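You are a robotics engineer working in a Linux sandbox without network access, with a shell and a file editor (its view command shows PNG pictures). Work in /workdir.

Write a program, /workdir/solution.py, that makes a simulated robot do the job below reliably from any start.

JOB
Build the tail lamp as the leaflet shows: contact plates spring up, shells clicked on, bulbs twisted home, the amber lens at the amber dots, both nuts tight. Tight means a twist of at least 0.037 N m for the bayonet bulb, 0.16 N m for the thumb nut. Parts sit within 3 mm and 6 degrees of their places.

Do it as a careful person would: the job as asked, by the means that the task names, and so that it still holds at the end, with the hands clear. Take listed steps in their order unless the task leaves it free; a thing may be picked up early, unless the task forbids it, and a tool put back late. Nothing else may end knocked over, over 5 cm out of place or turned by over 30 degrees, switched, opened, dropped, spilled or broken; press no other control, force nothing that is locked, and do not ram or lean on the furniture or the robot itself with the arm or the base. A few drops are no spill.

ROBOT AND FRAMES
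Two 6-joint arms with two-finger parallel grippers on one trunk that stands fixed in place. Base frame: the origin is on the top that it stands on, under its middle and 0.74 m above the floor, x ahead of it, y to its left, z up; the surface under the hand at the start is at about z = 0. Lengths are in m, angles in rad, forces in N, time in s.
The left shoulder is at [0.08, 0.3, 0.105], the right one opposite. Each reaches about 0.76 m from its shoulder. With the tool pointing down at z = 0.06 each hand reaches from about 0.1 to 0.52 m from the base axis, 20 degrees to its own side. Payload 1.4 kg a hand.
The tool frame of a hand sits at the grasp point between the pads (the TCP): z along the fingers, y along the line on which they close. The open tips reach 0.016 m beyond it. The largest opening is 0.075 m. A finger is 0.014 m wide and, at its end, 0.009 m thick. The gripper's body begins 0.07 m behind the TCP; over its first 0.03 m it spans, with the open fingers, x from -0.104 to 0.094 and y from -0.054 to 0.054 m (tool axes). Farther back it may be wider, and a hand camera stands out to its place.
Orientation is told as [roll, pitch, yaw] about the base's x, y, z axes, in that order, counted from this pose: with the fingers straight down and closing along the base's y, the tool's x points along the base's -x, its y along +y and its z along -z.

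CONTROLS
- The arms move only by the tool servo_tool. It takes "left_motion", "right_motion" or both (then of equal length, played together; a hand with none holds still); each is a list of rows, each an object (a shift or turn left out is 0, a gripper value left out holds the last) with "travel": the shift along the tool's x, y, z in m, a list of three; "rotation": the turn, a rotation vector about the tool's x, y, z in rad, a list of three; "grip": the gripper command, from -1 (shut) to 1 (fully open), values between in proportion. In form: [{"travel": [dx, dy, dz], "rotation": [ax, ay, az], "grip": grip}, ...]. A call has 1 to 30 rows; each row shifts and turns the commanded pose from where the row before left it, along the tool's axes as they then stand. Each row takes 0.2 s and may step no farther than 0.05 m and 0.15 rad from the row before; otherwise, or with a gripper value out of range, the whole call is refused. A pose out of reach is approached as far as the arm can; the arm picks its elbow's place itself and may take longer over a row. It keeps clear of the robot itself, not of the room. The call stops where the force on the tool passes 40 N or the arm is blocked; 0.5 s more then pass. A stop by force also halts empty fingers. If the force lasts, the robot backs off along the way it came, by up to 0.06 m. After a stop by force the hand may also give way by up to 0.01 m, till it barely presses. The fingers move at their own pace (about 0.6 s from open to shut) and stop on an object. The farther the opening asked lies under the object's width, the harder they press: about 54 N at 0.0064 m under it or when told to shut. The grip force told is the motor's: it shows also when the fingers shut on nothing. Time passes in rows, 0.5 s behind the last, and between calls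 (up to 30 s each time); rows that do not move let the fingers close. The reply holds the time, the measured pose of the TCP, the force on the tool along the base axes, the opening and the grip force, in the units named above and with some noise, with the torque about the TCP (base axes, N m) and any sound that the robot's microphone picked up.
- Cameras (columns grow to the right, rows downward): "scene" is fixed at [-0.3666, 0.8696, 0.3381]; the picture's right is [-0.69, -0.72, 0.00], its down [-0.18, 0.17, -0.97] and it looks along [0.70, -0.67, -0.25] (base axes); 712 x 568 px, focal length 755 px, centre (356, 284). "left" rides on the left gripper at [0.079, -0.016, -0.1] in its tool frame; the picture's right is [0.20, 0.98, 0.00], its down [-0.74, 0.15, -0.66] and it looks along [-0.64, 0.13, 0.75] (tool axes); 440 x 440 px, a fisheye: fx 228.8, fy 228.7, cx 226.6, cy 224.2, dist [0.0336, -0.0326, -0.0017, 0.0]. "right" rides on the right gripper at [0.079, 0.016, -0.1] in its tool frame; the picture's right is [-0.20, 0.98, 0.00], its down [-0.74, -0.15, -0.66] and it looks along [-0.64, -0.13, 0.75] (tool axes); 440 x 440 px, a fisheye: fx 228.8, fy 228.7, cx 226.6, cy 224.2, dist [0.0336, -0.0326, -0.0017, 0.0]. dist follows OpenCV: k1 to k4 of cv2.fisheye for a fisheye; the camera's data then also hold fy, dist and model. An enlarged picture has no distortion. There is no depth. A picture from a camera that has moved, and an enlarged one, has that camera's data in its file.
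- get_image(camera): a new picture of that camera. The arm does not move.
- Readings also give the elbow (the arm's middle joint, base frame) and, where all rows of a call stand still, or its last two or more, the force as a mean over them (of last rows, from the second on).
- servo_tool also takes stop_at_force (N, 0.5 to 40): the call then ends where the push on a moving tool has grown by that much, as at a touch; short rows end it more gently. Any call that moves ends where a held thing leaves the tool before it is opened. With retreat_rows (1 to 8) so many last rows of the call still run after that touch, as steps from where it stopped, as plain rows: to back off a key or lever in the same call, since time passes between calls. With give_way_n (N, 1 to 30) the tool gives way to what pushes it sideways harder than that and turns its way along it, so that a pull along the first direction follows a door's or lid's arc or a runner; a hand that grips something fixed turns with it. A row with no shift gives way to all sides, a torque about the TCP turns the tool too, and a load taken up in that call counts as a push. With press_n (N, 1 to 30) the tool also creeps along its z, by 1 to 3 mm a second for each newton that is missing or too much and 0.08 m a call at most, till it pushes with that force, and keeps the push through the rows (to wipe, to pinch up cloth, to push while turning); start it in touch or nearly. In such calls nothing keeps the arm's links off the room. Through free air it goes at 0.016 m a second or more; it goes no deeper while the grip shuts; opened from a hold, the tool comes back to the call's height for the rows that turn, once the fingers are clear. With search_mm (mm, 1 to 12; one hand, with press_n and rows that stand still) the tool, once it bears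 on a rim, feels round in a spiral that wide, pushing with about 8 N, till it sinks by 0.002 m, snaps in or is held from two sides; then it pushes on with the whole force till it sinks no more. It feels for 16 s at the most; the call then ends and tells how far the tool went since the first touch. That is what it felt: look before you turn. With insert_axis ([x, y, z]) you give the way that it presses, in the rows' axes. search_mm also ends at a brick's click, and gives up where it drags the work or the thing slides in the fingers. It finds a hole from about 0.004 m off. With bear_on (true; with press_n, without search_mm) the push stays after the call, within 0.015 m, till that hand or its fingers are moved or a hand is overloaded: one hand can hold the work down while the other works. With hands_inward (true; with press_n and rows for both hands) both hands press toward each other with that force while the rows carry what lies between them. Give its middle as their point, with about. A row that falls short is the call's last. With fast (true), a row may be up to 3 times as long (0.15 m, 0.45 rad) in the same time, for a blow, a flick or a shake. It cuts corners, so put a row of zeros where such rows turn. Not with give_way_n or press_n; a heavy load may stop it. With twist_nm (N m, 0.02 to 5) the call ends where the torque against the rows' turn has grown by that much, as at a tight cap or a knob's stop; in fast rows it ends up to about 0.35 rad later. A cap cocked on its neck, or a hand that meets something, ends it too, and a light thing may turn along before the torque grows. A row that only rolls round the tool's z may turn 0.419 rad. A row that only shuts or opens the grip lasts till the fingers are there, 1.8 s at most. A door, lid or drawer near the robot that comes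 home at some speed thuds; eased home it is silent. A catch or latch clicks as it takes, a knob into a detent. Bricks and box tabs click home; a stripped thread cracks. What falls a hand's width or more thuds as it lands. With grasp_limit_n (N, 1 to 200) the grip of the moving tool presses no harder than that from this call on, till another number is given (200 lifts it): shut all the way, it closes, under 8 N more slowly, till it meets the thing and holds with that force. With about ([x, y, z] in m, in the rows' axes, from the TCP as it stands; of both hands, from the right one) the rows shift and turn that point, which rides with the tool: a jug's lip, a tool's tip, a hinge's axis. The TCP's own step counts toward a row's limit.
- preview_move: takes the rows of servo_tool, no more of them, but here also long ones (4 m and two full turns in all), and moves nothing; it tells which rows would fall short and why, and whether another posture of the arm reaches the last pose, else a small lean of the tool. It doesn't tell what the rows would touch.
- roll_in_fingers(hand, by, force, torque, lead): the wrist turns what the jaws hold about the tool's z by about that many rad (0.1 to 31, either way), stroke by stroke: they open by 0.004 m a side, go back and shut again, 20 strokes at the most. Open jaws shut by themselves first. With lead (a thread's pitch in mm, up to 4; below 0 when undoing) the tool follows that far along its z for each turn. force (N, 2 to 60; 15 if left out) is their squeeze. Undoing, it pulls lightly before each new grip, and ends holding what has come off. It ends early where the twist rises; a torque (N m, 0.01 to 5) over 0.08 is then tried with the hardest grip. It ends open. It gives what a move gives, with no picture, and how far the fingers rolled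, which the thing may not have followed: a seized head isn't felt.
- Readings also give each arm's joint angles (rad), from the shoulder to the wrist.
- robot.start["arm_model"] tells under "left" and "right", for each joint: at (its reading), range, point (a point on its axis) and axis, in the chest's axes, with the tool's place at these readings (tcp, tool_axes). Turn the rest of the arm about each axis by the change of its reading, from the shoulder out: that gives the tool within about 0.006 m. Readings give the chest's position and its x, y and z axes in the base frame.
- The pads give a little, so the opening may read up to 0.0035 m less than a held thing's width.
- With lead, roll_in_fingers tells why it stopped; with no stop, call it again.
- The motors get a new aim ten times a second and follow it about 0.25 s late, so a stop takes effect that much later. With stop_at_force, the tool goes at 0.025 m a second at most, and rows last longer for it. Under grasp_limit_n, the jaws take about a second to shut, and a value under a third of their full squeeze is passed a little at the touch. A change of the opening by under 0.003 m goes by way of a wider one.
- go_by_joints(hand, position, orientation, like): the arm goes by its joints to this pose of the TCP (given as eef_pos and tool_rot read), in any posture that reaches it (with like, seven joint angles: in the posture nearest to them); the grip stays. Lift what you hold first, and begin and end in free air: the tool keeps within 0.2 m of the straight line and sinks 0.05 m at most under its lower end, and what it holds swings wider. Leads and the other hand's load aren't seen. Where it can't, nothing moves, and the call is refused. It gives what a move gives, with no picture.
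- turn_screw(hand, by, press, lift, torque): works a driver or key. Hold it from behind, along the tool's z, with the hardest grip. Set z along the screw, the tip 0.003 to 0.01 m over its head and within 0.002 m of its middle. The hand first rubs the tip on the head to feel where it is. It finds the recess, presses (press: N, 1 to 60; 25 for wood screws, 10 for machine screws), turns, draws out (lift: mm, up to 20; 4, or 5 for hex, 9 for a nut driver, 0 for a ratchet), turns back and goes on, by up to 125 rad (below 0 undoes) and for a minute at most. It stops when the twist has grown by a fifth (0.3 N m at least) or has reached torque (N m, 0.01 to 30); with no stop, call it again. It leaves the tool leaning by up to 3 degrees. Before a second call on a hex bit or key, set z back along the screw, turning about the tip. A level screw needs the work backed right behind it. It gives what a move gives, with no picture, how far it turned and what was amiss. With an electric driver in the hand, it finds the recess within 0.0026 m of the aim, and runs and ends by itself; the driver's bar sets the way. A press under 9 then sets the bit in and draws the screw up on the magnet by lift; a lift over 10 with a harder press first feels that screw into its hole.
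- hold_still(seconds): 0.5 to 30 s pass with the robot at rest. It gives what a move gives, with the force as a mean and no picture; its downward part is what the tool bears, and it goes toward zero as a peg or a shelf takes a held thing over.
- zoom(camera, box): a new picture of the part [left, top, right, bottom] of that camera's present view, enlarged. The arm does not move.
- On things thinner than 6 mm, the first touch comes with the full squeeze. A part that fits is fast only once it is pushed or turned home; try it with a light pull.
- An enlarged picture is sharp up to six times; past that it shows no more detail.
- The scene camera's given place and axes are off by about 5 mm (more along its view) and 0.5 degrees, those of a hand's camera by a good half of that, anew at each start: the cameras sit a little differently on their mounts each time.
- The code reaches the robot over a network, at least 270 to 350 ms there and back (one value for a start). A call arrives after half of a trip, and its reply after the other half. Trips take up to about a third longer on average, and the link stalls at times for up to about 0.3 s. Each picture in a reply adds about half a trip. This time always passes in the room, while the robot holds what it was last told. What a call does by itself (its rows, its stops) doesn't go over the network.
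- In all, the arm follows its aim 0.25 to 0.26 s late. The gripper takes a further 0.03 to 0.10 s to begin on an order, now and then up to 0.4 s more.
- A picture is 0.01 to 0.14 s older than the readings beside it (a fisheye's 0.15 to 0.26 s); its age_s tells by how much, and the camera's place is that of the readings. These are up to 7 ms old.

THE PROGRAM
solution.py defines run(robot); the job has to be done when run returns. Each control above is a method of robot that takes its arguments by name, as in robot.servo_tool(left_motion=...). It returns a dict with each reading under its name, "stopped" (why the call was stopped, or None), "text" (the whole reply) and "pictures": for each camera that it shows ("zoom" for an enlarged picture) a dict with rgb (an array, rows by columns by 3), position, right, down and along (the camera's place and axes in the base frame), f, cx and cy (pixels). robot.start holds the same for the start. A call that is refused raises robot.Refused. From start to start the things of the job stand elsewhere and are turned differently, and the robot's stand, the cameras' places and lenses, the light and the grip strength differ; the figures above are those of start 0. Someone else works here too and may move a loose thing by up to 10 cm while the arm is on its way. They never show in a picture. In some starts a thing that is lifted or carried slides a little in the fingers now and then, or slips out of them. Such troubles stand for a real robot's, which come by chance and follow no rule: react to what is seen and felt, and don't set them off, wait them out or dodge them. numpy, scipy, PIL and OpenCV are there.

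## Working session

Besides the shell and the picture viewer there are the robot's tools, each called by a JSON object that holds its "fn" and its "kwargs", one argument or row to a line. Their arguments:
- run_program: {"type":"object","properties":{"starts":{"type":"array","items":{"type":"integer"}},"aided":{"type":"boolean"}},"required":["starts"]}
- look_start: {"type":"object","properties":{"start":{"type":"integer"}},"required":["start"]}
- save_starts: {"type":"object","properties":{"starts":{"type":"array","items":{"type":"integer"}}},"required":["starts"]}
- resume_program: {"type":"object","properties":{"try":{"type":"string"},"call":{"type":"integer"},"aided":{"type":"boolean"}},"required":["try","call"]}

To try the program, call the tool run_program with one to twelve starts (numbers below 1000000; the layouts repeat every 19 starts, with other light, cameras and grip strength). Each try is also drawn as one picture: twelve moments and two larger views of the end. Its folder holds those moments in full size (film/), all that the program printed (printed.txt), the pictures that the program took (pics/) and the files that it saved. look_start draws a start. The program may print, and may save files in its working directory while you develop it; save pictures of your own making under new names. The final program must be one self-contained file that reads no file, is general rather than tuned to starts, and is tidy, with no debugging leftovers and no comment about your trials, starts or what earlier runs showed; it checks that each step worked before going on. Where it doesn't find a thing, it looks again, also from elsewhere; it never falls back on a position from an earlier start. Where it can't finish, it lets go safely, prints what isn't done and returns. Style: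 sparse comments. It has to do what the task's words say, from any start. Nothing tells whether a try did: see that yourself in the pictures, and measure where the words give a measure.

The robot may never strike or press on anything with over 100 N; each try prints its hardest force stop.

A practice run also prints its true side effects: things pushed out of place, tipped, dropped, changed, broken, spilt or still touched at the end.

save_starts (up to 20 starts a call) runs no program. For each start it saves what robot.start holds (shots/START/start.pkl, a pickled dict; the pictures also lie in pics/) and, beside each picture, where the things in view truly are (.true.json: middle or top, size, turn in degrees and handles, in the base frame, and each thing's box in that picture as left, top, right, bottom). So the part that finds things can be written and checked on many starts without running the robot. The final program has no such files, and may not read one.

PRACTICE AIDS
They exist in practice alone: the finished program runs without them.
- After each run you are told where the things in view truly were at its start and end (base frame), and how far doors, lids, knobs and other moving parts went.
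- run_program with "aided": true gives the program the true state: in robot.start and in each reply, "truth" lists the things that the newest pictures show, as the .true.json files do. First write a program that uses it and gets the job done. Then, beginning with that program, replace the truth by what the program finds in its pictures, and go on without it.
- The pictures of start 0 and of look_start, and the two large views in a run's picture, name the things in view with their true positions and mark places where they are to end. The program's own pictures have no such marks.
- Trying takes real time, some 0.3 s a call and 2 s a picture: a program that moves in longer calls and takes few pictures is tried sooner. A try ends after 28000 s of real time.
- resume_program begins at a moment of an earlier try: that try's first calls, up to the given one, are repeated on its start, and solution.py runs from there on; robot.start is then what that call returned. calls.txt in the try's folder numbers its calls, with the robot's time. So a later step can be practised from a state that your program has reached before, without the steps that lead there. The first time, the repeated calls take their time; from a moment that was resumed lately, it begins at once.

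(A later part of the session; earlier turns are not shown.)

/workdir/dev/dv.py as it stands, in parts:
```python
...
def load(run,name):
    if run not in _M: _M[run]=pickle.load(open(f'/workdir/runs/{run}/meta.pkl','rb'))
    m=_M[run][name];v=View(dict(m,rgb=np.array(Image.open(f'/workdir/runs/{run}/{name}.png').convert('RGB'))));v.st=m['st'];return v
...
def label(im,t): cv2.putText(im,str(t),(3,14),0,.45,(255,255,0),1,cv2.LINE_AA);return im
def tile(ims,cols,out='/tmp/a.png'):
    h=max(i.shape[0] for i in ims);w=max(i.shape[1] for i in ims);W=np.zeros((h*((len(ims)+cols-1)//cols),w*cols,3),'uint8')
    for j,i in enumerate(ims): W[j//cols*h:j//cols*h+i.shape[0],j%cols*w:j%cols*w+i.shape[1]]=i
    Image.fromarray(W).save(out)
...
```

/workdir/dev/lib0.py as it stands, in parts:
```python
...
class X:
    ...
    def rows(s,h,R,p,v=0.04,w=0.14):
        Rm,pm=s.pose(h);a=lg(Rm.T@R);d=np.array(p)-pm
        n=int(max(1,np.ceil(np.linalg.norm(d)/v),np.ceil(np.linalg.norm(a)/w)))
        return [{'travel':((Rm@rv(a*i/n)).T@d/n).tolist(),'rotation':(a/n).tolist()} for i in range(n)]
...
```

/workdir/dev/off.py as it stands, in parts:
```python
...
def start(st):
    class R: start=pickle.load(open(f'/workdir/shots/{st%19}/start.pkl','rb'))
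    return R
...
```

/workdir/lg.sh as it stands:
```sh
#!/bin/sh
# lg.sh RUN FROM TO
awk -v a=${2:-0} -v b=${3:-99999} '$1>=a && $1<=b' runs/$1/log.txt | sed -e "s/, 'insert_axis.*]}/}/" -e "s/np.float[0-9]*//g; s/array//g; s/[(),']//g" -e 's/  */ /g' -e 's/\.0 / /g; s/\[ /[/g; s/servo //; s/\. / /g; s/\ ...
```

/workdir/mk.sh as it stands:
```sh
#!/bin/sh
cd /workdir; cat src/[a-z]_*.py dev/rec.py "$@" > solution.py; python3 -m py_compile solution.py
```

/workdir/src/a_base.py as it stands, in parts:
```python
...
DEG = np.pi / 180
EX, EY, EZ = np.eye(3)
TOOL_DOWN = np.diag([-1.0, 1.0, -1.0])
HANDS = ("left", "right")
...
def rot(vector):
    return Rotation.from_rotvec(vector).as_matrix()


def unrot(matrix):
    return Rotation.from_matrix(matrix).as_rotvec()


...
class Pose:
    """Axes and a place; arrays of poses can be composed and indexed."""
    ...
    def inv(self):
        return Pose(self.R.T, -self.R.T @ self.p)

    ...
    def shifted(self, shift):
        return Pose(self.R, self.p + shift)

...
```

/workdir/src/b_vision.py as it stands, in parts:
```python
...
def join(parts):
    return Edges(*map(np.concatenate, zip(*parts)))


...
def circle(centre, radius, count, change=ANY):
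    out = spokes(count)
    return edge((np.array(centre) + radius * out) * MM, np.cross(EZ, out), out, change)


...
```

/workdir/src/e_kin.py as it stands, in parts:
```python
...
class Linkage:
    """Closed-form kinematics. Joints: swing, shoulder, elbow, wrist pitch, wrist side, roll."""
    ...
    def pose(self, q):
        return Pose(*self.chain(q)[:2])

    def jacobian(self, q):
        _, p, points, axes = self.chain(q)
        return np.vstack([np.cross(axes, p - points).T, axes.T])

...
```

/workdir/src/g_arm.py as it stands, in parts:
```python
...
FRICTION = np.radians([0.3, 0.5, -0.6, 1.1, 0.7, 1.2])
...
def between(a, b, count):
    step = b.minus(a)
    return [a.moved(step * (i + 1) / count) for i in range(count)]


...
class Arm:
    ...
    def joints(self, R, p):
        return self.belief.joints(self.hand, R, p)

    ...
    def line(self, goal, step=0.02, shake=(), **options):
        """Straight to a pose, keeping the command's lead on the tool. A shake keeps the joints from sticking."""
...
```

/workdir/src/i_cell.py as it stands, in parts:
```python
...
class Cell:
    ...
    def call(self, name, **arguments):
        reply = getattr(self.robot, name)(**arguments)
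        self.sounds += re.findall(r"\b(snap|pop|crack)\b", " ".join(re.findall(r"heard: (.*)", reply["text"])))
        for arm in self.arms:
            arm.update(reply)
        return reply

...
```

```bash
cd /workdir; W=190 ./lg.sh 023_start12 609 650 | grep -v 'fit Lamp'; echo; W=190 ./lg.sh 023_start12 679 705| grep -v 'fit Lamp'
```

```text
609 fit nut 0.93 91 [366.2 -96 49.5] d [0.3 -0.2 0.5 -0.1 -0.3 -0 ]
609 >> look thumb_nut 125 r est [0.7 -6.2 49.5] tilt 1 toolx [0.8 -0.5] true 3 -5 49 -157 3
610 r 8 t1222 [365.6 -87.3 58.3] F [3 2 1] w22.6 
612 fit nut 0.91 89 [368.2 -90.6 39.5] d [0.4 -0.3 0.5 -0.2 -0.4 0 ]
612 >> look thumb_nut 125 r est [2.5 -0.6 39.5] tilt 1 toolx [0.8 -0.5] true 4 1 39 -156 4
613 r 8 t1226 [363.8 -87.7 57.3] F [4 4 0] w22.6 
614 r 8 t1228 [363.7 -86.8 59 ] F [5 3 -1] w22.6 
615 r 8 t1231 [361.6 -88.4 57.8] F [3 2 -2] w22.6 
616 r 5 t1233 [364.5 -86.6 56.9] F [-5 -4 -1] w22.6 
617 r 8 t1236 [364.2 -86.8 55.2] F [-4 -3 1] w22.6 {press_n: 4} 
618 >> STUCK thumb_nut 125 r est [1.4 1.5 35.9] tilt 0 toolx [0.8 -0.5] true 1 3 36 -156 4
619 r 2 t1237 [364.2 -86.9 55.4] F [2 2 4] w22.6 
620 r 5 t1239 [362.3 -87.2 59.6] F [-2 -1 -1] w22.6 
622 fit nut 0.95 93 [363.8 -90.7 40 ] d [0.1 -0.1 0.2 0 -0.2 -0 ]
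622 >> look thumb_nut 125 r est [-2 -0.9 40 ] tilt 0 toolx [0.8 -0.5] true -1 1 39 -156 4
623 r 8 t1244 [364.3 -87.6 59.7] F [-5 -4 -2] w22.6 
624 r 8 t1246 [362.8 -88.4 57.8] F [-1 -2 -2] w22.6 
625 r 8 t1249 [362.9 -87.3 59.8] F [-1 -2 -1] w22.6 
626 r 5 t1250 [362.1 -89.4 55.1] F [-5 -4 1] w22.6 
627 r 8 t1253 [362.2 -89.7 54.5] F [2 2 10] w22.6 {press_n: 4} 
628 >> entered thumb_nut 125 r est [-0.4 -1.6 35.4] tilt 0 toolx [0.8 -0.5] true 0 0 36 -157 4
629 r 2 t1255 [363.8 -88 54.8] F [-3 -4 -3] w22.6 
630 r 7 t1258 [366.2 -84.2 55.1] F [-6 -4 0] w22.6 
630 >> stroke 0..47 Tz 0.04 t6 -0.27 lag -2.0
631 >> turned thumb_nut 125 r est [1.4 2.6 36 ] tilt 1 toolx [0.2 -1 ] true 0 2 37 157 1
632 r 7 t1261 [369 -84.9 55.3] F [-6 -5 -2] w22.6 
632 >> stroke 47..94 Tz 0.01 t6 -0.11 lag -1.6
633 r 7 t1263 [369.4 -87.4 55 ] F [6 4 3] w22.6 
633 >> stroke 94..141 Tz 0.06 t6 -0.05 lag -1.9
634 r 7 t1265 [366.6 -88.9 54.8] F [3 2 1] w22.6 
634 >> stroke 141..188 Tz 0.08 t6 -0.05 lag -1.3
635 r 1 t1267 [369.2 -88.4 55.1] F [-4 -4 -1] w31.7 
636 r 26 t1273 [360.5 -89.8 54.2] F [4 4 0] w31.7 
636 >> stroke 188 Tz -0.10 t6 0.16 lag 1.8
637 r 8 t1275 [364.5 -85.1 54.3] F [-3 -3 -1] w31.7 
638 r 8 t1278 [363.4 -87.4 54.9] F [3 3 0] w31.7 
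639 r 1 t1280 [363.1 -87.6 55 ] F [5 4 2] w0.1 {grasp_limit_n: 35} 
640 r 7 t1282 [367.7 -85 54.8] F [-4 -4 -2] w0.1 
640 >> stroke 0..47 Tz 0.06 t6 -0.16 lag -1.8
641 >> turned thumb_nut 125 r est [3 1.9 35.7] tilt 1 toolx [0.2 -1 ] true 10 -14 28 36 0
642 r 7 t1285 [369 -85.1 54.6] F [-6 -5 0] w0.1 
642 >> stroke 47..94 Tz 0.06 t6 -0.04 lag -1.9
643 r 7 t1288 [370.4 -88.3 54.6] F [6 4 3] w0.1 
643 >> stroke 94..141 Tz 0.07 t6 -0.06 lag -1.8
644 r 7 t1290 [368 -91.4 54.4] F [6 3 3] w0.1 
644 >> stroke 141..188 Tz 0.02 t6 -0.24 lag -1.8
645 r 1 t1292 [367.6 -90.9 54.4] F [0 0 0] w10.3 
646 r 26 t1298 [363.2 -88.8 53.6] F [5 5 0] w10.3 
646 >> stroke 188 Tz -0.03 t6 0.28 lag 1.6
647 r 8 t1300 [362.8 -86.9 54.5] F [2 2 0] w10.3 
648 r 8 t1303 [362.4 -88.7 53.2] F [-2 -2 -1] w10.3 
649 r 1 t1304 [363.1 -88.5 53.3] F [0 0 1] w4.4 {grasp_limit_n: 35} 
650 r 7 t1306 [365.7 -87.6 54.9] F [3 4 3] w0.1 stopped in row 4 right hand: the held thing left the tool; the commanded pose is now the measured one [stopped in row 4 right hand: the held t
650 FAILED in stroke the right hand did not get where it was sent

679 fit nut 0.94 89 [365.9 -90.8 38.7] d [0.3 -0.3 0.5 -0.1 -0.2 -0 ]
679 >> look thumb_nut 125 r est [0.2 -0.9 38.7] tilt 0 toolx [0.8 -0.5] true 2 1 38 15 4
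680 r 8 t1385 [365.4 -89.2 58.3] F [3 2 -1] w22.1 
681 r 8 t1388 [366 -87.2 60.9] F [-3 -2 0] w22.1 
682 r 8 t1390 [364.9 -90.4 59.1] F [4 4 1] w22.1 
683 r 5 t1392 [363.8 -88.5 54.9] F [-2 -1 -1] w22.1 
684 r 8 t1395 [363.4 -88.8 51.7] F [-1 -2 4] w22.1 {press_n: 4} 
685 >> entered thumb_nut 125 r est [-1 0.5 32.4] tilt 0 toolx [0.8 -0.5] true 0 0 34 15 0
686 r 2 t1397 [363.5 -88.7 52 ] F [-4 -3 -1] w22.1 
687 r 7 t1399 [365.3 -86.6 52.3] F [-4 -6 -3] w22.1 
687 >> stroke 0..47 Tz 0.04 t6 -0.20 lag -2.0
688 >> turned thumb_nut 125 r est [0.2 2.1 33 ] tilt 1 toolx [0.2 -1 ] true -1 0 34 -31 0
689 r 7 t1402 [367.1 -85.5 51.6] F [-5 -5 -3] w22.1 
689 >> stroke 47..94 Tz 0.07 t6 0.00 lag -2.1
690 r 7 t1404 [374.2 -85.6 52.3] F [8 3 5] w20.6 
690 >> stroke 94..141 Tz 0.28 t6 0.20 lag -2.6
691 >> turned thumb_nut 125 r est [7.5 4.3 32.9] tilt 2 toolx [-1 -0.2] true 0 0 34 -104 0
692 r 7 t1406 [383.9 -84.4 51.2] F [1 0 0] w0.2 stopped in row 1 right hand: the held thing left the tool; the commanded pose is now the measured one [stopped in row 1 right hand: the held t
692 FAILED in stroke the right hand did not get where it was sent
693 r 1 t1407 [384.3 -83.1 51.5] F [-2 -2 -1] w29.9 
693 ## examine thumb nut [384 -84.8 7.6] 1.00
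694 r 7 t1410 [382.7 -85.7 86.4] F [7 5 1] w74.7 
696 fit bulb 0.22 35 [379.6 -74.4 -4.5] d [-5.8 2.6 -4.5 0.4 -0.3 -0 ]
696 fit nut 0.39 55 [381.9 -79.6 -4 ] d [-4.3 -3 -4 0.1 0.1 0 ]
696 fit nut 0.44 80 [374.3 -66.1 11.4] d [-4.2 6.4 -0.4 0.1 0.1 -0.7]
696 fit nut 0.54 68 [392.3 -90 10.6] d [6.5 -4.8 -1.2 0.2 0.1 4.7]
696 fit bulb 0.31 50 [392.5 -63.4 6.8] d [0.3 7 -0.6 -0.1 0.1 1.3]
696 fit bulb 0.29 58 [375.2 -88.1 38.7] d [0.2 -5.6 2.1 -0.3 -0.1 -0 ]
696 recognised thumb nut 0.54 [392.3 -90 10.6] 89
696 FAILED in advance the thumb nut cannot be reached
696 ## examine thumb nut [389.8 -82.9 10.6] 1.00
697 r 3 t1421 [390.8 -80.9 90.6] F [-7 -4 -3] w74.7 
699 fit bulb 0.28 44 [377.4 -78 -3.2] d [-6.3 2.6 -3.2 0.6 -0.3 -0 ]
699 fit nut 0.34 48 [378.5 -81.4 -4 ] d [-5.9 -1.2 -4 0.2 -0.1 -0 ]
699 fit nut 0.51 92 [384.7 -95.5 13.1] d [0.5 -6.9 1.3 0.2 0.1 0.1]
699 fit nut 0.45 84 [396 -86.4 12.3] d [6.5 -3.1 0.5 0 0 -1.5]
699 fit bulb 0.35 69 [376.9 -90.2 35.1] d [2.6 -4.9 -1.5 0.1 0 -0 ]
699 fit nut 0.51 92 [380.1 -95.8 13.6] d [-2.1 -6.9 1.8 0.1 -0 -0.7]
699 recognised thumb nut 0.51 [380.1 -95.8 13.6] 89
699 FAILED in advance the thumb nut cannot be reached
699 ## examine thumb nut [380.2 -88.2 13.6] 1.00
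700 r 3 t1432 [381.1 -88.5 92.4] F [6 5 1] w74.7 
702 fit bulb 0.28 44 [379.3 -76.6 -3 ] d [-7.3 2.1 -3 0.7 0.6 0 ]
702 fit nut 0.40 57 [382.8 -81 -4 ] d [-4.6 -2.7 -4 0 -0 0 ]
702 fit nut 0.45 81 [386.9 -93.6 14 ] d [-0.1 -6.7 2.2 -0.2 -0 -2.9]
702 fit nut 0.37 64 [390.9 -75.8 21.6] d [-0.6 0 9.8 -0.3 0.6 -1.6]
702 fit nut 0.46 83 [376.4 -67.2 11 ] d [-3.2 7 -0.8 0.1 0.1 0.2]
702 fit nut 0.38 69 [398.5 -80.1 13.3] d [5.9 -0.5 1.5 -0 -0.1 -0.6]
702 recognised thumb nut 0.46 [376.4 -67.2 11 ] 90
703 fit nut 0.66 103 [468.6 -95.4 -3 ] d [1.1 0.8 -3 0.1 0.1 -0 ]
703 fit bulb 0.33 54 [466.9 -96 -0.2] d [0.9 0.4 -0.2 -0.5 -0.2 0 ]
703 fit nut 0.82 161 [468.8 -95.4 16.1] d [1.3 0.7 1 0.3 -0 0 ]
703 fit nut 0.69 104 [476.8 -93.3 7.9] d [6.2 1.7 -3.9 0 -0.1 -1.4]
703 fit nut 0.51 92 [471 -101.9 11.6] d [1.2 -1.1 -0.2 0.1 0.1 -6.3]
703 fit nut 0.57 98 [473 -88.4 8.5] d [4.5 3.3 -3.3 -0.2 0.2 0.5]
703 recognised thumb nut 0.82 [468.8 -95.4 16.1] 179
703 ## take thumb nut [468.8 -95.4 8.6] tilt 180 left cost 19.9 lean 132 to [318.8 21.5 11.8] 90
704 r 18 t1449 [113 -476.6 126.6] F [1 -2 2] w74.7 
705 l 16 t1453 [454.5 -92.6 47.2] F [0 0 2] w46 
```

```bash
cd /workdir; ls runs/023_start12 | head -40; sed -n '612,616p' runs/023_start12/calls.txt | cut -c1-400; ls runs/023_start12/pics | sed -n '600,606p'; du -sh runs; df -h . | tail -1
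```

```text
calls.txt
ck_bezel0.pkl
ck_bulb-66.pkl
ck_bulb0.pkl
ck_bulb66.pkl
ck_lens-66.pkl
ck_lens0.pkl
ck_lens66.pkl
ck_plate-66.pkl
ck_plate0.pkl
ck_plate66.pkl
ck_shell-66.pkl
ck_shell0.pkl
ck_shell66.pkl
ck_survey.pkl
film
film.png
fit
log.txt
pics
printed.txt
solution.py
612 1222.9 s zoom
613 1225.9 s servo_tool
614 1228.5 s servo_tool
615 1231.1 s servo_tool
616 1233.0 s servo_tool
822_zoom.png
824_zoom.json
824_zoom.png
829_zoom.json
829_zoom.png
832_zoom.json
832_zoom.png
1.4G	runs
/dev/vda        252G  2.8G   79G   4% /
```

```bash
cd /workdir; cat > dev/x24.py <<'EOF'

def run(robot):
    cell=Cell(robot);rng=np.random.default_rng(int(robot.start['pictures']['left']['rgb'].sum()));data=[]
    def both(paths,tag):
        m={}
        for arm,path in zip(cell.arms,paths):
            aims=[arm.link.pose(q) for q in path];rows=[]
            for a,b in zip([arm.aim]+aims,aims):
                s=a.inv@b;rows.append({"travel":s.p.tolist(),"rotation":unrot(s.R).tolist()})
            m[arm.hand+'_motion']=rows;arm.aim=aims[-1]
        r=cell.call('servo_tool',**m)
        data.append((tag,[np.array(p) for p in paths],[(a.q,np.array(r[a.hand+'_joint angles']),a.force,a.torque) for a in cell.arms],r['t'],r['stopped']))
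    for r,roll in((.29,0),(.2,80),(.36,-70)):
        q0=[]
        for arm in cell.arms:
            s=np.sign(arm.link.base[1]);out=rot(-EZ*s*.35)@EX
            q0.append(arm.link.joints(rot(EZ*s*(roll*DEG-.35))@TOOL_DOWN,arm.link.base+out*r+EZ*.105))
        cur=[a.link.joints(a.aim.R,a.aim.p) for a in cell.arms]
        both([np.linspace(c,q,26)[1:] for c,q in zip(cur,q0)],'go');cur=q0
        for i in range(24):
            n=[1,3,6][i%3]
            if i%8==7: new=cur
            else: new=[q+rng.uniform(-3,3,6)*np.abs(FRICTION) if i%2==0 else c+rng.uniform(-1,1,6)*np.abs(FRICTION) for q,c in zip(q0,cur)]
            both([np.linspace(c,q,n+1)[1:] for c,q in zip(cur,new)],'step');cur=new
    pickle.dump((data,cell.start0),open('fr.pkl','wb'))
EOF
./mk.sh dev/x24.py
```

```text
(no output)
```

{"fn": "run_program", "kwargs": {
  "starts": [0,2,5,8,9]
}}

```text
start 0: the program ran to its end; ended at 132 s after 75 calls; force stops 0; side effects: none; picture: runs/024_start0/film.png
truly, at the start (base frame, m): bulb contact plate middle [0.184, 0.472, 0.007], turned -44.0 degrees; bulb contact plate middle [0.248, 0.349, 0.005], turned -129.0 degrees; bulb contact plate middle [0.294, 0.288, 0.007], turned -5.0 degrees; amber lens middle [0.454, 0.332, 0.031], turned -6.0 degrees; red lens middle [0.483, 0.508, 0.031], turned -117.0 degrees; white lens middle [0.429, 0.416, 0.031], turned 76.0 degrees; bezel middle [0.477, -0.223, 0.017], turned -88.0 degrees; socket shell middle [0.278, 0.412, 0.017], turned 23.0 degrees; bayonet bulb middle [0.167, -0.104, 0.019], turned -55.0 degrees; socket shell middle [0.343, 0.442, 0.017], turned -81.0 degrees; bayonet bulb middle [0.128, -0.18, 0.019], turned -162.0 degrees; socket shell middle [0.476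, 0.184, 0.017], turned 81.0 degrees; bayonet bulb middle [0.302, -0.2, 0.019], turned -12.0 degrees; thumb nut middle [0.365, -0.101, 0.008], turned 166.0 degrees; thumb nut middle [0.394, -0.252, 0.008], turned 85.0 degrees; bezel rest middle [0.477, -0.223, 0.007], turned -88.0 degrees
truly, at the end (base frame, m): bulb contact plate middle [0.184, 0.472, 0.007], turned -44.0 degrees; bulb contact plate middle [0.248, 0.349, 0.005], turned -129.0 degrees; bulb contact plate middle [0.294, 0.288, 0.007], turned -5.0 degrees; amber lens middle [0.454, 0.332, 0.031], turned -6.0 degrees; red lens middle [0.483, 0.508, 0.031], turned -117.0 degrees; white lens middle [0.429, 0.416, 0.031], turned 76.0 degrees; bezel middle [0.477, -0.223, 0.017], turned -88.0 degrees; socket shell middle [0.278, 0.412, 0.017], turned 23.0 degrees; bayonet bulb middle [0.167, -0.104, 0.019], turned -55.0 degrees; socket shell middle [0.343, 0.442, 0.017], turned -81.0 degrees; bayonet bulb middle [0.128, -0.18, 0.019], turned -162.0 degrees; socket shell middle [0.476, 0.184, 0.017], turned 81.0 degrees; bayonet bulb middle [0.302, -0.2, 0.019], turned -12.0 degrees; thumb nut middle [0.365, -0.101, 0.008], turned 166.0 degrees; thumb nut middle [0.394, -0.252, 0.008], turned 85.0 degrees; tail lamp back middle [0.36, 0.1, 0.022], turned -90.0 degrees

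start 2: the program ran to its end; ended at 129 s after 75 calls; force stops 0; side effects: none; picture: runs/024_start2/film.png
truly, at the start (base frame, m): bulb contact plate middle [0.161, 0.04, 0.007], turned 96.0 degrees; bulb contact plate middle [0.157, -0.033, 0.025], turned -130.0 degrees; bulb contact plate middle [0.25, -0.104, 0.007], turned 55.0 degrees; amber lens middle [0.44, -0.09, 0.031], turned 47.0 degrees; red lens middle [0.444, 0.18, 0.031], turned -174.0 degrees; white lens middle [0.586, 0.008, 0.031], turned -113.0 degrees; bezel middle [0.479, -0.64, 0.017], turned -96.0 degrees; socket shell middle [0.292, -0.035, 0.017], turned 1.0 degrees; bayonet bulb middle [0.186, -0.418, 0.019], turned 14.0 degrees; socket shell middle [0.372, 0.0, 0.017], turned -95.0 degrees; bayonet bulb middle [0.143, -0.504, 0.019], turned -91.0 degrees; socket shell middle [0.24, -0.197, 0.017], turned 46.0 degrees; bayonet bulb middle [0.315, -0.584, 0.019], turned 60.0 degrees; thumb nut middle [0.239, -0.425, 0.008], turned -136.0 degrees; thumb nut middle [0.386, -0.603, 0.008], turned -16.0 degrees; bulb block middle [0.26, -0.575, 0.009], turned -90.0 degrees
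truly, at the end (base frame, m): bulb contact plate middle [0.161, 0.04, 0.007], turned 96.0 degrees; bulb contact plate middle [0.157, -0.033, 0.025], turned -130.0 degrees; bulb contact plate middle [0.25, -0.104, 0.007], turned 55.0 degrees; amber lens middle [0.44, -0.09, 0.031], turned 47.0 degrees; red lens middle [0.444, 0.18, 0.031], turned -174.0 degrees; white lens middle [0.586, 0.008, 0.031], turned -113.0 degrees; bezel middle [0.479, -0.64, 0.017], turned -96.0 degrees; socket shell middle [0.292, -0.035, 0.017], turned 1.0 degrees; bayonet bulb middle [0.186, -0.418, 0.019], turned 14.0 degrees; socket shell middle [0.372, 0.0, 0.017], turned -95.0 degrees; bayonet bulb middle [0.143, -0.504, 0.019], turned -91.0 degrees; socket shell middle [0.24, -0.197, 0.017], turned 46.0 degrees; thumb nut middle [0.239, -0.425, 0.008], turned -136.0 degrees; tail lamp back middle [0.36, -0.3, 0.022], turned -90.0 degrees; taped lens carton middle [0.645, 0.2, 0.065], turned -87.0 degrees; leaflet middle [0.639, -0.3, 0.133], turned -90.0 degrees

start 5: the program crashed; ended at 25 s after 14 calls; force stops 0; side effects: none; picture: runs/024_start5/film.png
truly, at the start (base frame, m): bulb contact plate middle [0.191, 0.348, 0.025], turned -69.0 degrees; bulb contact plate middle [0.207, 0.41, 0.007], turned -20.0 degrees; bulb contact plate middle [0.246, 0.286, 0.005], turned 160.0 degrees; amber lens middle [0.473, 0.315, 0.031], turned 140.0 degrees; red lens middle [0.598, 0.416, 0.031], turned -177.0 degrees; white lens middle [0.281, 0.415, 0.031], turned -10.0 degrees; bezel middle [0.476, -0.149, 0.017], turned -91.0 degrees; socket shell middle [0.468, 0.465, 0.017], turned 135.0 degrees; bayonet bulb middle [0.074, -0.058, 0.019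], turned -13.0 degrees; socket shell middle [0.374, 0.376, 0.017], turned 94.0 degrees; bayonet bulb middle [0.211, -0.055, 0.019], turned -6.0 degrees; socket shell middle [0.334, 0.309, 0.017], turned 37.0 degrees; bayonet bulb middle [0.182, -0.191, 0.019], turned 66.0 degrees; thumb nut middle [0.257, 0.009, 0.008], turned -126.0 degrees; thumb nut middle [0.404, -0.174, 0.008], turned -163.0 degrees; bezel rest middle [0.476, -0.149, 0.007], turned -91.0 degrees
truly, at the end (base frame, m): bulb contact plate middle [0.191, 0.348, 0.025], turned -69.0 degrees; bulb contact plate middle [0.207, 0.41, 0.007], turned -20.0 degrees; bulb contact plate middle [0.246, 0.286, 0.005], turned 160.0 degrees; amber lens middle [0.473, 0.315, 0.031], turned 140.0 degrees; red lens middle [0.598, 0.416, 0.031], turned -177.0 degrees; white lens middle [0.281, 0.415, 0.031], turned -10.0 degrees; bezel middle [0.476, -0.149, 0.017], turned -91.0 degrees; socket shell middle [0.468, 0.465, 0.017], turned 135.0 degrees; bayonet bulb middle [0.074, -0.058, 0.019], turned -13.0 degrees; socket shell middle [0.374, 0.376, 0.017], turned 94.0 degrees; bayonet bulb middle [0.211, -0.055, 0.019], turned -6.0 degrees; socket shell middle [0.334, 0.309, 0.017], turned 37.0 degrees; bayonet bulb middle [0.182, -0.191, 0.019], turned 66.0 degrees; thumb nut middle [0.257, 0.009, 0.008], turned -126.0 degrees; thumb nut middle [0.404, -0.174, 0.008], turned -163.0 degrees; bulb block middle [0.26, -0.175, 0.009], turned -90.0 degrees
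Traceback (most recent call last):
  File "solution.py", line 1914, in run
    both([np.linspace(c,q,n+1)[1:] for c,q in zip(cur,new)],'step');cur=new
    ~~~~^^^^^^^^^^^^^^^^^^^^^^^^^^^^^^^^^^^^^^^^^^^^^^^^^^^^^^^^^^^
  File "solution.py", line 1901, in both
    r=cell.call('servo_tool',**m)
  File "solution.py", line 1857, in g
    try: r=f(*a,**k)
           ~^^^^^^^^
  File "solution.py", line 1819, in _c
    r=_call(self,name,**k);N[0]+=1
  File "solution.py", line 1154, in call
    reply = getattr(self.robot, name)(**arguments)
Refused: row 1 steps farther than a row can; nothing moved

start 8: the program ran to its end; ended at 130 s after 75 calls; force stops 0; side effects: none; picture: runs/024_start8/film.png
truly, at the start (base frame, m): bulb contact plate middle [0.253, 0.395, 0.008], turned 66.0 degrees; bulb contact plate middle [0.193, 0.299, 0.007], turned -34.0 degrees; bulb contact plate middle [0.28, 0.182, 0.007], turned 26.0 degrees; amber lens middle [0.437, 0.219, 0.031], turned 136.0 degrees; red lens middle [0.465, 0.417, 0.031], turned -100.0 degrees; white lens middle [0.44, 0.339, 0.031], turned 105.0 degrees; bezel middle [0.486, -0.251, 0.017], turned -88.0 degrees; socket shell middle [0.353, 0.353, 0.017], turned 82.0 degrees; bayonet bulb middle [0.223, -0.144, 0.019], turned -94.0 degrees; socket shell middle [0.216, 0.147, 0.017], turned 60.0 degrees; bayonet bulb middle [0.339, -0.217, 0.019], turned 16.0 degrees; socket shell middle [0.34, 0.252, 0.017], turned 49.0 degrees; bayonet bulb middle [0.222, -0.447, 0.019], turned -34.0 degrees; thumb nut middle [0.383, -0.331, 0.008], turned -19.0 degrees; thumb nut middle [0.378, -0.265, 0.008], turned -159.0 degrees; bezel rest middle [0.486, -0.251, 0.007], turned -88.0 degrees
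truly, at the end (base frame, m): bulb contact plate middle [0.253, 0.395, 0.008], turned 66.0 degrees; bulb contact plate middle [0.193, 0.299, 0.007], turned -34.0 degrees; bulb contact plate middle [0.28, 0.182, 0.007], turned 26.0 degrees; amber lens middle [0.374, 0.207, 0.031], turned 136.0 degrees; red lens middle [0.465, 0.417, 0.031], turned -100.0 degrees; white lens middle [0.44, 0.339, 0.031], turned 105.0 degrees; bezel middle [0.486, -0.251, 0.017], turned -88.0 degrees; socket shell middle [0.353, 0.353, 0.017], turned 82.0 degrees; bayonet bulb middle [0.223, -0.144, 0.019], turned -94.0 degrees; socket shell middle [0.216, 0.147, 0.017], turned 60.0 degrees; bayonet bulb middle [0.339, -0.217, 0.019], turned 16.0 degrees; socket shell middle [0.34, 0.252, 0.017], turned 49.0 degrees; bayonet bulb middle [0.222, -0.447, 0.019], turned -34.0 degrees; thumb nut middle [0.383, -0.331, 0.008], turned -19.0 degrees; thumb nut middle [0.378, -0.265, 0.008], turned -159.0 degrees; bezel rest middle [0.486, -0.251, 0.007], turned -88.0 degrees

start 9: the program crashed; ended at 102 s after 58 calls; force stops 0; side effects: none; picture: runs/024_start9/film.png
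truly, at the start (base frame, m): bulb contact plate middle [0.129, 0.181, 0.012], turned 23.0 degrees; bulb contact plate middle [0.21, 0.212, 0.007], turned 45.0 degrees; bulb contact plate middle [0.159, 0.018, 0.012], turned 70.0 degrees; amber lens middle [0.392, 0.191, 0.031], turned -174.0 degrees; red lens middle [0.476, 0.328, 0.031], turned -81.0 degrees; white lens middle [0.394, 0.282, 0.031], turned 122.0 degrees; bezel middle [0.465, -0.411, 0.017], turned -75.0 degrees; socket shell middle [0.221, 0.38, 0.017], turned 165.0 degrees; socket shell middle [0.273, 0.196, 0.017], turned -151.0 degrees; bayonet bulb middle [0.144, -0.401, 0.019], turned -25.0 degrees; socket shell middle [0.237, 0.083, 0.017], turned 104.0 degrees; bayonet bulb middle [0.33, -0.401, 0.019], turned 166.0 degrees; thumb nut middle [0.263, -0.256, 0.008], turned 92.0 degrees; thumb nut middle [0.354, -0.496, 0.008], turned 30.0 degrees; bezel rest middle [0.465, -0.411, 0.007], turned -75.0 degrees; bulb block middle [0.26, -0.375, 0.009], turned -90.0 degrees
truly, at the end (base frame, m): bulb contact plate middle [0.129, 0.181, 0.012], turned 23.0 degrees; bulb contact plate middle [0.21, 0.212, 0.007], turned 45.0 degrees; bulb contact plate middle [0.159, 0.018, 0.012], turned 70.0 degrees; amber lens middle [0.392, 0.191, 0.031], turned -174.0 degrees; red lens middle [0.476, 0.328, 0.031], turned -81.0 degrees; white lens middle [0.394, 0.282, 0.031], turned 122.0 degrees; bezel middle [0.465, -0.411, 0.017], turned -75.0 degrees; socket shell middle [0.221, 0.38, 0.017], turned 165.0 degrees; bayonet bulb middle [0.203, -0.287, 0.019], turned -71.0 degrees; socket shell middle [0.273, 0.196, 0.017], turned -151.0 degrees; bayonet bulb middle [0.144, -0.401, 0.019], turned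 -25.0 degrees; socket shell middle [0.237, 0.083, 0.017], turned 104.0 degrees; bayonet bulb middle [0.33, -0.401, 0.019], turned 166.0 degrees; thumb nut middle [0.263, -0.256, 0.008], turned 92.0 degrees; thumb nut middle [0.354, -0.496, 0.008], turned 30.0 degrees; tail lamp back middle [0.36, -0.1, 0.022], turned -90.0 degrees
Traceback (most recent call last):
  File "solution.py", line 1914, in run
    both([np.linspace(c,q,n+1)[1:] for c,q in zip(cur,new)],'step');cur=new
    ~~~~^^^^^^^^^^^^^^^^^^^^^^^^^^^^^^^^^^^^^^^^^^^^^^^^^^^^^^^^^^^
  File "solution.py", line 1901, in both
    r=cell.call('servo_tool',**m)
  File "solution.py", line 1857, in g
    try: r=f(*a,**k)
           ~^^^^^^^^
  File "solution.py", line 1819, in _c
    r=_call(self,name,**k);N[0]+=1
  File "solution.py", line 1154, in call
    reply = getattr(self.robot, name)(**arguments)
Refused: row 1 steps farther than a row can; nothing moved
```

```bash
cd /workdir; cat > dev/m30.py <<'EOF'
import pickle,numpy as np,matplotlib; matplotlib.use('Agg'); import matplotlib.pyplot as plt
from scipy.optimize import least_squares
np.set_printoptions(linewidth=200,suppress=True,precision=2)
D=np.pi/180
fig,ax=plt.subplots(3,6,figsize=(18,9))
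for si,s in enumerate((0,2,8)):
    data,_=pickle.load(open(f'runs/024_start{s}/fr.pkl','rb'))
    for h in (0,1):
        for p in range(3):
            seg=data[p*25:(p+1)*25]
            aim=np.array([d[1][h][-1] for d in seg])/D;q=np.array([d[2][h][0] for d in seg])/D
            out=[]
            for j in range(6):
                def sim(x):
                    pred=np.clip(q[:-1,j],aim[1:,j]-x[0]-x[1],aim[1:,j]-x[0]+x[1]);return pred-q[1:,j]
                l=aim[:,j]-q[:,j]
                r=least_squares(sim,[l.mean(),l.std()]);out.append((*r.x,np.sqrt(np.mean(r.fun**2))))
                if h==0 and p==0 or h==1 and p==0: ax[si,j].plot(np.diff(q[:,j]),l[1:],'.')
            o=np.array(out);print(s,h,p,'bias',o[:,0],'fric',o[:,1],'rms',o[:,2])
plt.tight_layout();plt.savefig('/tmp/a.png',dpi=60)
EOF
python3 dev/m30.py
```

```text
Traceback (most recent call last):
  File "/workdir/dev/m30.py", line 1, in <module>
    import pickle,numpy as np,matplotlib; matplotlib.use('Agg'); import matplotlib.pyplot as plt
    ^^^^^^^^^^^^^^^^^^^^^^^^^^^^^^^^^^^^
ModuleNotFoundError: No module named 'matplotlib'
```

```bash
cd /workdir; cat > dev/m30.py <<'EOF'
import pickle,numpy as np,cv2
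from scipy.optimize import least_squares
np.set_printoptions(linewidth=200,suppress=True,precision=2)
D=np.pi/180
im=np.full((600,1200,3),255,np.uint8)
for si,s in enumerate((0,2,8)):
    data,_=pickle.load(open(f'runs/024_start{s}/fr.pkl','rb'))
    for h in (0,1):
        for p in range(3):
            seg=data[p*25:(p+1)*25]
            aim=np.array([d[1][h][-1] for d in seg])/D;q=np.array([d[2][h][0] for d in seg])/D
            out=[]
            for j in range(6):
                def sim(x):
                    pred=np.clip(q[:-1,j],aim[1:,j]-x[0]-x[1],aim[1:,j]-x[0]+x[1]);return pred-q[1:,j]
                l=aim[:,j]-q[:,j]
                r=least_squares(sim,[l.mean(),l.std()]);out.append((*r.x,np.sqrt(np.mean(r.fun**2))))
                cv2.line(im,(j*200,si*200+100),(j*200+200,si*200+100),(200,200,200));cv2.line(im,(j*200+100,si*200),(j*200+100,si*200+200),(200,200,200))
                for a,b in zip(np.diff(q[:,j]),l[1:]-r.x[0]):
                    k=[.3,.5,.6,1.1,.7,1.2][j]
                    cv2.circle(im,(int(j*200+100+np.clip(a/k*30,-95,95)),int(si*200+100-b/k*50)),2,[(255,0,0),(0,0,255)][h],-1)
            o=np.array(out);print(s,h,p,'bias',o[:,0],'fric',o[:,1],'rms',o[:,2])
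cv2.imwrite('/tmp/a.png',im)
EOF
python3 dev/m30.py
```

```text
0 0 0 bias [-0.01  0.18 -0.38 -0.03  0.05 -0.  ] fric [0.04 0.19 0.23 0.56 0.52 0.59] rms [0.11 0.14 0.21 0.28 0.1  0.18]
0 0 1 bias [-0.24  0.18 -0.24 -0.05  0.02 -0.24] fric [0.13 0.09 0.22 0.6  0.52 0.6 ] rms [0.25 0.11 0.21 0.23 0.15 0.28]
0 0 2 bias [-0.13  0.17 -0.62  0.23  0.08 -0.19] fric [0.08 0.19 0.33 0.46 0.4  0.61] rms [0.08 0.13 0.21 0.21 0.09 0.18]
0 1 0 bias [-0.06  0.08 -0.32  0.17  0.01 -0.01] fric [0.04 0.2  0.14 0.59 0.6  0.57] rms [0.11 0.16 0.24 0.18 0.11 0.22]
0 1 1 bias [ 0.1   0.03 -0.27  0.31  0.09  0.41] fric [0.08 0.1  0.07 0.49 0.54 0.51] rms [0.2  0.14 0.14 0.23 0.07 0.23]
0 1 2 bias [ 0.05  0.1  -0.49  0.32 -0.02  0.28] fric [0.07 0.2  0.08 0.4  0.57 0.55] rms [0.12 0.16 0.24 0.26 0.12 0.13]
2 0 0 bias [-0.03 -0.09  0.04  0.04 -0.03  0.01] fric [0.05 0.17 0.05 0.46 0.45 0.67] rms [0.1  0.11 0.19 0.12 0.13 0.11]
2 0 1 bias [-0.33 -0.18  0.09  0.04 -0.01 -0.07] fric [-0.26  0.19  0.17  0.51  0.44  0.68] rms [0.16 0.14 0.19 0.22 0.13 0.29]
2 0 2 bias [-0.1  -0.23  0.15  0.01  0.08  0.07] fric [0.02 0.26 0.01 0.49 0.43 0.73] rms [0.09 0.16 0.16 0.19 0.13 0.2 ]
2 1 0 bias [ 0.02 -0.08 -0.   -0.    0.01  0.03] fric [0.06 0.23 0.12 0.46 0.44 0.68] rms [0.07 0.11 0.18 0.15 0.12 0.15]
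2 1 1 bias [-0.23 -0.1  -0.2   0.2   0.16 -0.13] fric [0.03 0.13 0.17 0.44 0.45 0.73] rms [0.11 0.16 0.11 0.15 0.13 0.21]
2 1 2 bias [-0.07 -0.35  0.27 -0.11 -0.07  0.05] fric [0.03 0.21 0.11 0.4  0.53 0.69] rms [0.1  0.13 0.27 0.21 0.14 0.22]
8 0 0 bias [ 0.03  0.21 -0.53  0.25 -0.04  0.19] fric [0.09 0.2  0.13 0.57 0.51 0.65] rms [0.13 0.18 0.26 0.16 0.11 0.21]
8 0 1 bias [ 0.05  0.27 -0.42  0.25 -0.05 -0.04] fric [0.12 0.18 0.18 0.63 0.51 0.74] rms [0.13 0.15 0.19 0.21 0.12 0.26]
8 0 2 bias [ 0.11  0.32 -0.47  0.07 -0.    0.1 ] fric [0.06 0.37 0.32 0.6  0.58 0.65] rms [0.1  0.14 0.27 0.29 0.1  0.23]
8 1 0 bias [ 0.02 -0.08  0.09 -0.05  0.1   0.06] fric [0.1  0.36 0.21 0.55 0.58 0.54] rms [0.12 0.13 0.19 0.2  0.12 0.15]
8 1 1 bias [-0.32 -0.15  0.04 -0.07  0.23  0.1 ] fric [-0.28  0.08  0.06  0.62  0.55  0.54] rms [0.19 0.16 0.23 0.22 0.12 0.19]
8 1 2 bias [ 0.03  0.02 -0.22  0.1   0.11  0.15] fric [0.13 0.18 0.1  0.51 0.59 0.58] rms [0.1  0.18 0.27 0.23 0.14 0.18]
```

View /tmp/a.png

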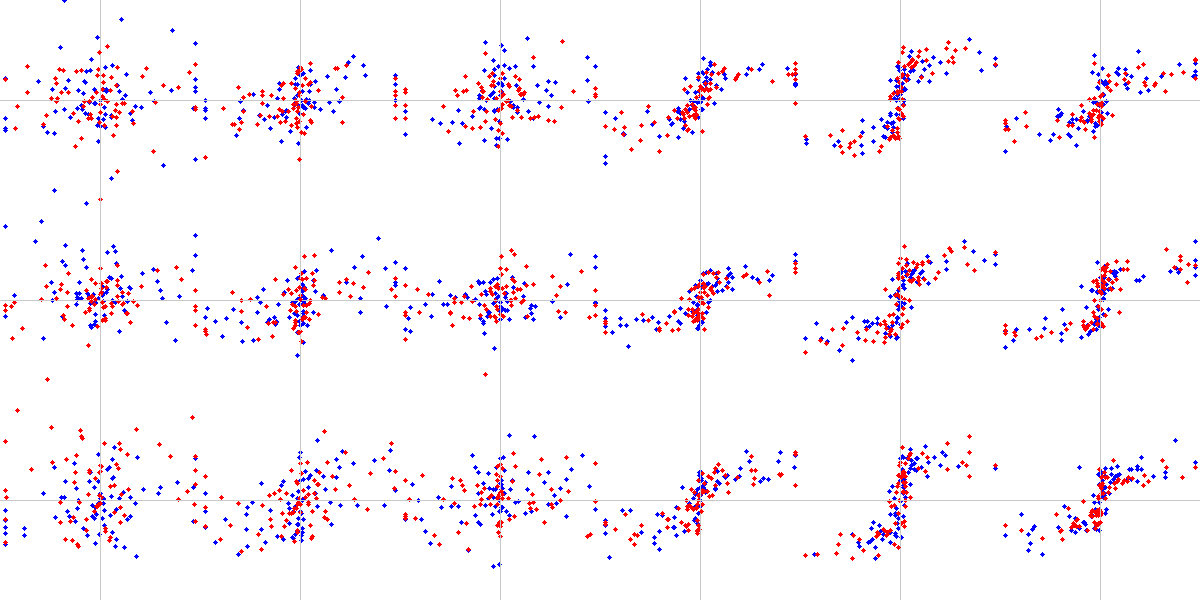

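```bash
cd /workdir; cat > dev/m31.py <<'EOF'
import pickle,numpy as np,cv2,glob
exec(''.join(open(f).read() for f in sorted(glob.glob('src/[a-e]_*.py'))))
np.set_printoptions(linewidth=200,suppress=True,precision=2)
D=np.pi/180
for s in (0,):
    data,st=pickle.load(open(f'runs/024_start{s}/fr.pkl','rb'))
    for h in (0,):
        link=Linkage(st['arm_model'][HANDS[h]],np.array(st['chest position']))
        pa=None
        for d in data[:25]:
            q,ja,F,T=d[2][h];aim=d[1][h][-1];tau=link.jacobian(q).T@np.r_[F,T]
            ja=np.delete(ja,2)
            if pa is not None: print(len(d[1][h]),'daim',((aim-pa)/D)[:4],'dq',((q-pq)/D)[:4],'lead',((aim-q)/D)[:4],'tau',-tau[:4],'dj',((ja-pj)/D)[:4])
            pa,pq,pj=aim,q,ja
for s in (0,2,8):
    data,st=pickle.load(open(f'runs/024_start{s}/fr.pkl','rb'))
    for h in (0,1):
        link=Linkage(st['arm_model'][HANDS[h]],np.array(st['chest position']))
        L=np.array([(d[1][h][-1]-d[2][h][0])/D for d in data[1:25]]);TAU=np.array([-link.jacobian(d[2][h][0]).T@np.r_[d[2][h][2],d[2][h][3]] for d in data[1:25]])
        f=np.array([np.polyfit(TAU[:,j],L[:,j],1) for j in range(6)])
        print('deg/Nm',f[:,0],'off',f[:,1],'rms',(L-TAU*f[:,0]-f[:,1]).std(0),'std',L.std(0))
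EOF
python3 dev/m31.py
```

```text
1 daim [ 0.36  1.49 -0.4  -0.75] dq [ 0.03  0.89  0.16 -0.77] lead [ 0.05  0.61 -0.85 -0.22] tau [ 0.11 -0.29 -1.31 -1.02] dj [-0.11  0.97  0.11 -0.69]
3 daim [-0.03  0.25 -0.03 -0.83] dq [-0.14  0.45 -0.4  -0.73] lead [ 0.16  0.41 -0.48 -0.32] tau [ 0.18 -0.28 -1.3  -1.03] dj [ 0.17  0.52 -0.4  -0.74]
6 daim [ 0.37 -1.24  0.98  3.34] dq [ 0.54 -1.    0.96  2.29] lead [-0.02  0.16 -0.46  0.74] tau [0.12 0.44 2.05 1.57] dj [-0.57 -1.03  0.92  2.35]
1 daim [-0.21  0.46  0.41  0.16] dq [-0.18  0.56 -0.13  0.61] lead [-0.05  0.06  0.09  0.29] tau [ 0.3  -0.09 -0.29 -0.09] dj [ 0.17  0.52 -0.11  0.57]
3 daim [-0.09 -2.05 -0.41  0.33] dq [-0.16 -2.07 -0.11  0.23] lead [ 0.03  0.08 -0.22  0.38] tau [-0.08  0.01  1.32  1.25] dj [ 0.23 -2.12  0.    0.11]
6 daim [-0.16  0.43 -0.3   1.04] dq [-0.11  0.17 -0.2   0.88] lead [-0.03  0.33 -0.32  0.54] tau [-0.13  0.03  0.41  0.42] dj [ 0.11  0.23 -0.23  0.97]
1 daim [-0.8   0.56  0.3  -6.13] dq [-0.95  0.61  0.09 -4.31] lead [ 0.11  0.29 -0.12 -1.27] tau [ 0.07 -0.13 -0.98 -0.87] dj [ 0.86  0.57  0.   -4.3 ]
3 daim [0. 0. 0. 0.] dq [ 0.06  0.14 -0.1  -0.61] lead [ 0.05  0.14 -0.02 -0.66] tau [-0.2  -0.25 -1.42 -1.16] dj [ 0.    0.11  0.   -0.69]
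6 daim [ 0.49  1.21 -1.83 -0.39] dq [ 0.51  0.81 -1.18 -0.8 ] lead [ 0.03  0.55 -0.66 -0.25] tau [-0.02 -0.47 -1.87 -1.4 ] dj [-0.46  0.92 -1.26 -0.8 ]
1 daim [ 0.07 -0.23  0.39 -0.93] dq [ 0.06 -0.07  0.05 -0.72] lead [ 0.04  0.39 -0.32 -0.47] tau [ 0.2  -0.03 -0.84 -0.81] dj [-0.11  0.    0.06 -0.69]
3 daim [ 0.72 -1.63  0.52  5.31] dq [ 0.71 -1.07  0.19  4.55] lead [ 0.04 -0.18  0.    0.3 ] tau [ 0.04 -0.29  0.39  0.69] dj [-0.69 -1.09  0.23  4.47]
6 daim [-0.1   0.33 -0.02  0.69] dq [ 0.05  0.05 -0.04  0.78] lead [-0.1   0.1   0.02  0.2 ] tau [ 0.2  -0.2  -1.84 -1.49] dj [ 0.    0.   -0.11  0.8 ]
1 daim [-1.33 -0.64  0.88 -1.24] dq [-1.25 -0.3   0.54 -0.29] lead [-0.18 -0.24  0.36 -0.75] tau [-0.21  0.19  1.7   1.37] dj [ 1.2  -0.34  0.52 -0.17]
3 daim [-0.1  -0.01  0.34 -0.81] dq [-0.34 -0.29  0.67 -1.01] lead [ 0.06  0.03  0.02 -0.54] tau [0.29 0.34 0.48 0.07] dj [ 0.4  -0.29  0.69 -1.03]
6 daim [ 1.39  1.13 -1.63  0.21] dq [ 1.13  0.77 -0.96 -0.46] lead [ 0.32  0.4  -0.64  0.13] tau [ 0.13 -0.54 -1.91 -1.35] dj [-1.2   0.8  -0.97 -0.4 ]
1 daim [0. 0. 0. 0.] dq [ 0.13  0.24 -0.26  0.13] lead [ 0.2   0.15 -0.38 -0.  ] tau [ 0.22 -0.52 -1.41 -0.88] dj [-0.11  0.23 -0.23  0.  ]
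3 daim [-0.93 -0.76 -0.95  1.05] dq [-0.52 -0.49 -0.82  0.47] lead [-0.21 -0.11 -0.51  0.58] tau [-0.26 -0.66 -0.23  0.44] dj [ 0.52 -0.52 -0.69  0.52]
6 daim [-0.   -0.31  0.4  -0.2 ] dq [-0.11 -0.54  0.36 -0.05] lead [-0.1   0.12 -0.47  0.43] tau [-0.12  0.51  2.1   1.52] dj [ 0.06 -0.52  0.29  0.  ]
1 daim [ 0.41 -0.02  1.84 -3.97] dq [ 0.36 -0.1   1.77 -2.76] lead [-0.05  0.2  -0.4  -0.78] tau [0.21 0.4  1.57 1.1 ] dj [-0.29 -0.11  1.72 -2.81]
3 daim [0.27 0.06 0.47 0.69] dq [ 0.31 -0.08  0.67 -0.54] lead [-0.09  0.34 -0.6   0.45] tau [0.11 0.33 1.63 1.26] dj [-0.29  0.    0.57 -0.52]
6 daim [ 0.45  1.25 -0.82  2.38] dq [ 0.41  1.06 -0.76  2.17] lead [-0.06  0.52 -0.66  0.65] tau [-0.11 -0.54 -2.   -1.33] dj [-0.4   1.03 -0.57  2.12]
1 daim [-0.18 -0.4  -0.23  0.35] dq [-0.14  0.01 -0.18  0.11] lead [-0.09  0.11 -0.72  0.89] tau [ 0.13 -0.49 -0.8  -0.29] dj [ 0.11  0.   -0.23  0.11]
3 daim [ 0.29 -0.76  1.66  1.55] dq [ 0.33 -0.67  1.11  1.78] lead [-0.13  0.03 -0.17  0.66] tau [0.07 0.12 1.69 1.47] dj [-0.34 -0.63  1.03  1.78]
6 daim [0. 0. 0. 0.] dq [-0.01 -0.01  0.04  0.09] lead [-0.12  0.04 -0.21  0.57] tau [0.07 0.17 1.42 1.17] dj [ 0.   -0.06  0.11  0.11]
deg/Nm [ 0.29 -0.15  0.06  0.16  0.38  7.72] off [-0.02  0.17 -0.32  0.06  0.06 -0.02] rms [0.11 0.21 0.29 0.54 0.41 0.27] std [0.12 0.22 0.3  0.57 0.41 0.55]
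deg/Nm [ 0.01  0.02 -0.01  0.15  2.01  7.88] off [-0.07  0.08 -0.32  0.2   0.12 -0.  ] rms [0.12 0.23 0.27 0.52 0.41 0.36] std [0.12 0.23 0.27 0.54 0.46 0.55]
deg/Nm [ 0.19 -0.13  0.06  0.11  0.32  6.17] off [-0.05 -0.13  0.03 -0.03 -0.04  0.07] rms [0.1  0.18 0.18 0.44 0.41 0.35] std [0.11 0.18 0.19 0.45 0.41 0.54]
deg/Nm [ 0.06 -0.04  0.07 -0.01  0.27  6.69] off [ 0.02 -0.08 -0.   -0.04 -0.03 -0.05] rms [0.08 0.22 0.21 0.42 0.39 0.4 ] std [0.08 0.22 0.22 0.42 0.39 0.61]
deg/Nm [ 0.32  0.17  0.07  0.04 -0.04  6.81] off [ 0.03  0.2  -0.5   0.29 -0.01  0.1 ] rms [0.13 0.24 0.26 0.51 0.44 0.36] std [0.15 0.25 0.27 0.51 0.44 0.59]
deg/Nm [ 0.12  0.17  0.1  -0.07  2.09  6.47] off [ 0.03 -0.08  0.1  -0.1   0.19  0.05] rms [0.15 0.3  0.24 0.5  0.36 0.35] std [0.15 0.31 0.26 0.5  0.45 0.49]
```

```bash
cd /workdir; cat > dev/x25.py <<'EOF'

F0=np.radians([.1,.25,.25,.55,.52,.62])
def run(robot):
    cell=Cell(robot);rng=np.random.default_rng(int(robot.start['pictures']['left']['rgb'].sum()));data=[];bias=np.zeros((2,6))
    def both(goals,n,k,tag,rest=2):
        m={};info=[]
        for i,(arm,goal) in enumerate(zip(cell.arms,goals)):
            path=np.array([arm.q]+[arm.link.joints(p.R,p.p) for p in between(arm.read,goal,n)])
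            way=np.tanh((path[np.minimum(np.arange(n)+2,n)]-path[np.maximum(np.arange(n)-1,0)])/(.08*DEG))
            qs=path[1:]+bias[i]+k*F0*way
            aims=[arm.link.pose(q) for q in list(qs)+[qs[-1]]*rest];rows=[]
            for a,b in zip([arm.aim]+aims,aims):
                s=a.inv@b;rows.append({"travel":s.p.tolist(),"rotation":unrot(s.R).tolist()})
            m[arm.hand+'_motion']=rows;arm.aim=aims[-1];info.append((path,qs[-1],way[-1],bias[i].copy(),goal.p))
        r=cell.call('servo_tool',**m)
        for i,arm in enumerate(cell.arms):
            bias[i]+=.3*(info[i][1]-arm.q-F0*info[i][2]-bias[i])*np.abs(info[i][2])
        data.append((tag,k,n,info,[(a.q,a.read.p,a.force,a.torque) for a in cell.arms]))
    for r,roll in((.29,0),(.21,50),(.35,-50)):
        g=[]
        for arm in cell.arms:
            s=np.sign(arm.link.base[1]);out=rot(-EZ*s*.35)@EX
            g.append(Pose(rot(EZ*s*(roll*DEG-.35))@TOOL_DOWN,arm.link.base+out*r+EZ*.1))
        both(g,22,1,'go')
        for k in (1,0,1,1.4,.7,1):
            both([p.shifted(rng.normal(0,.004,3)+EZ*.015) for p in g],3,k,'away')
            both(g,3,k,'hover');both(g,1,k,'again')
            both([p.shifted(-EZ*.012) for p in g],4,k,'down')
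        if roll==0:
            for k in (0,1,1.4):
                both([Pose(rot(EZ*1.5)@p.R,p.p) for p in g],14 if k==0 else 26,k,'back')
                for a in (.75,0,-.75,-1.5): both([Pose(rot(EZ*a)@p.R,p.p) for p in g],7,k,'turn')
            both(g,14,1,'go')
    pickle.dump((data,cell.start0),open('fr.pkl','wb'))
EOF
./mk.sh dev/x25.py
```

```text
(no output)
```

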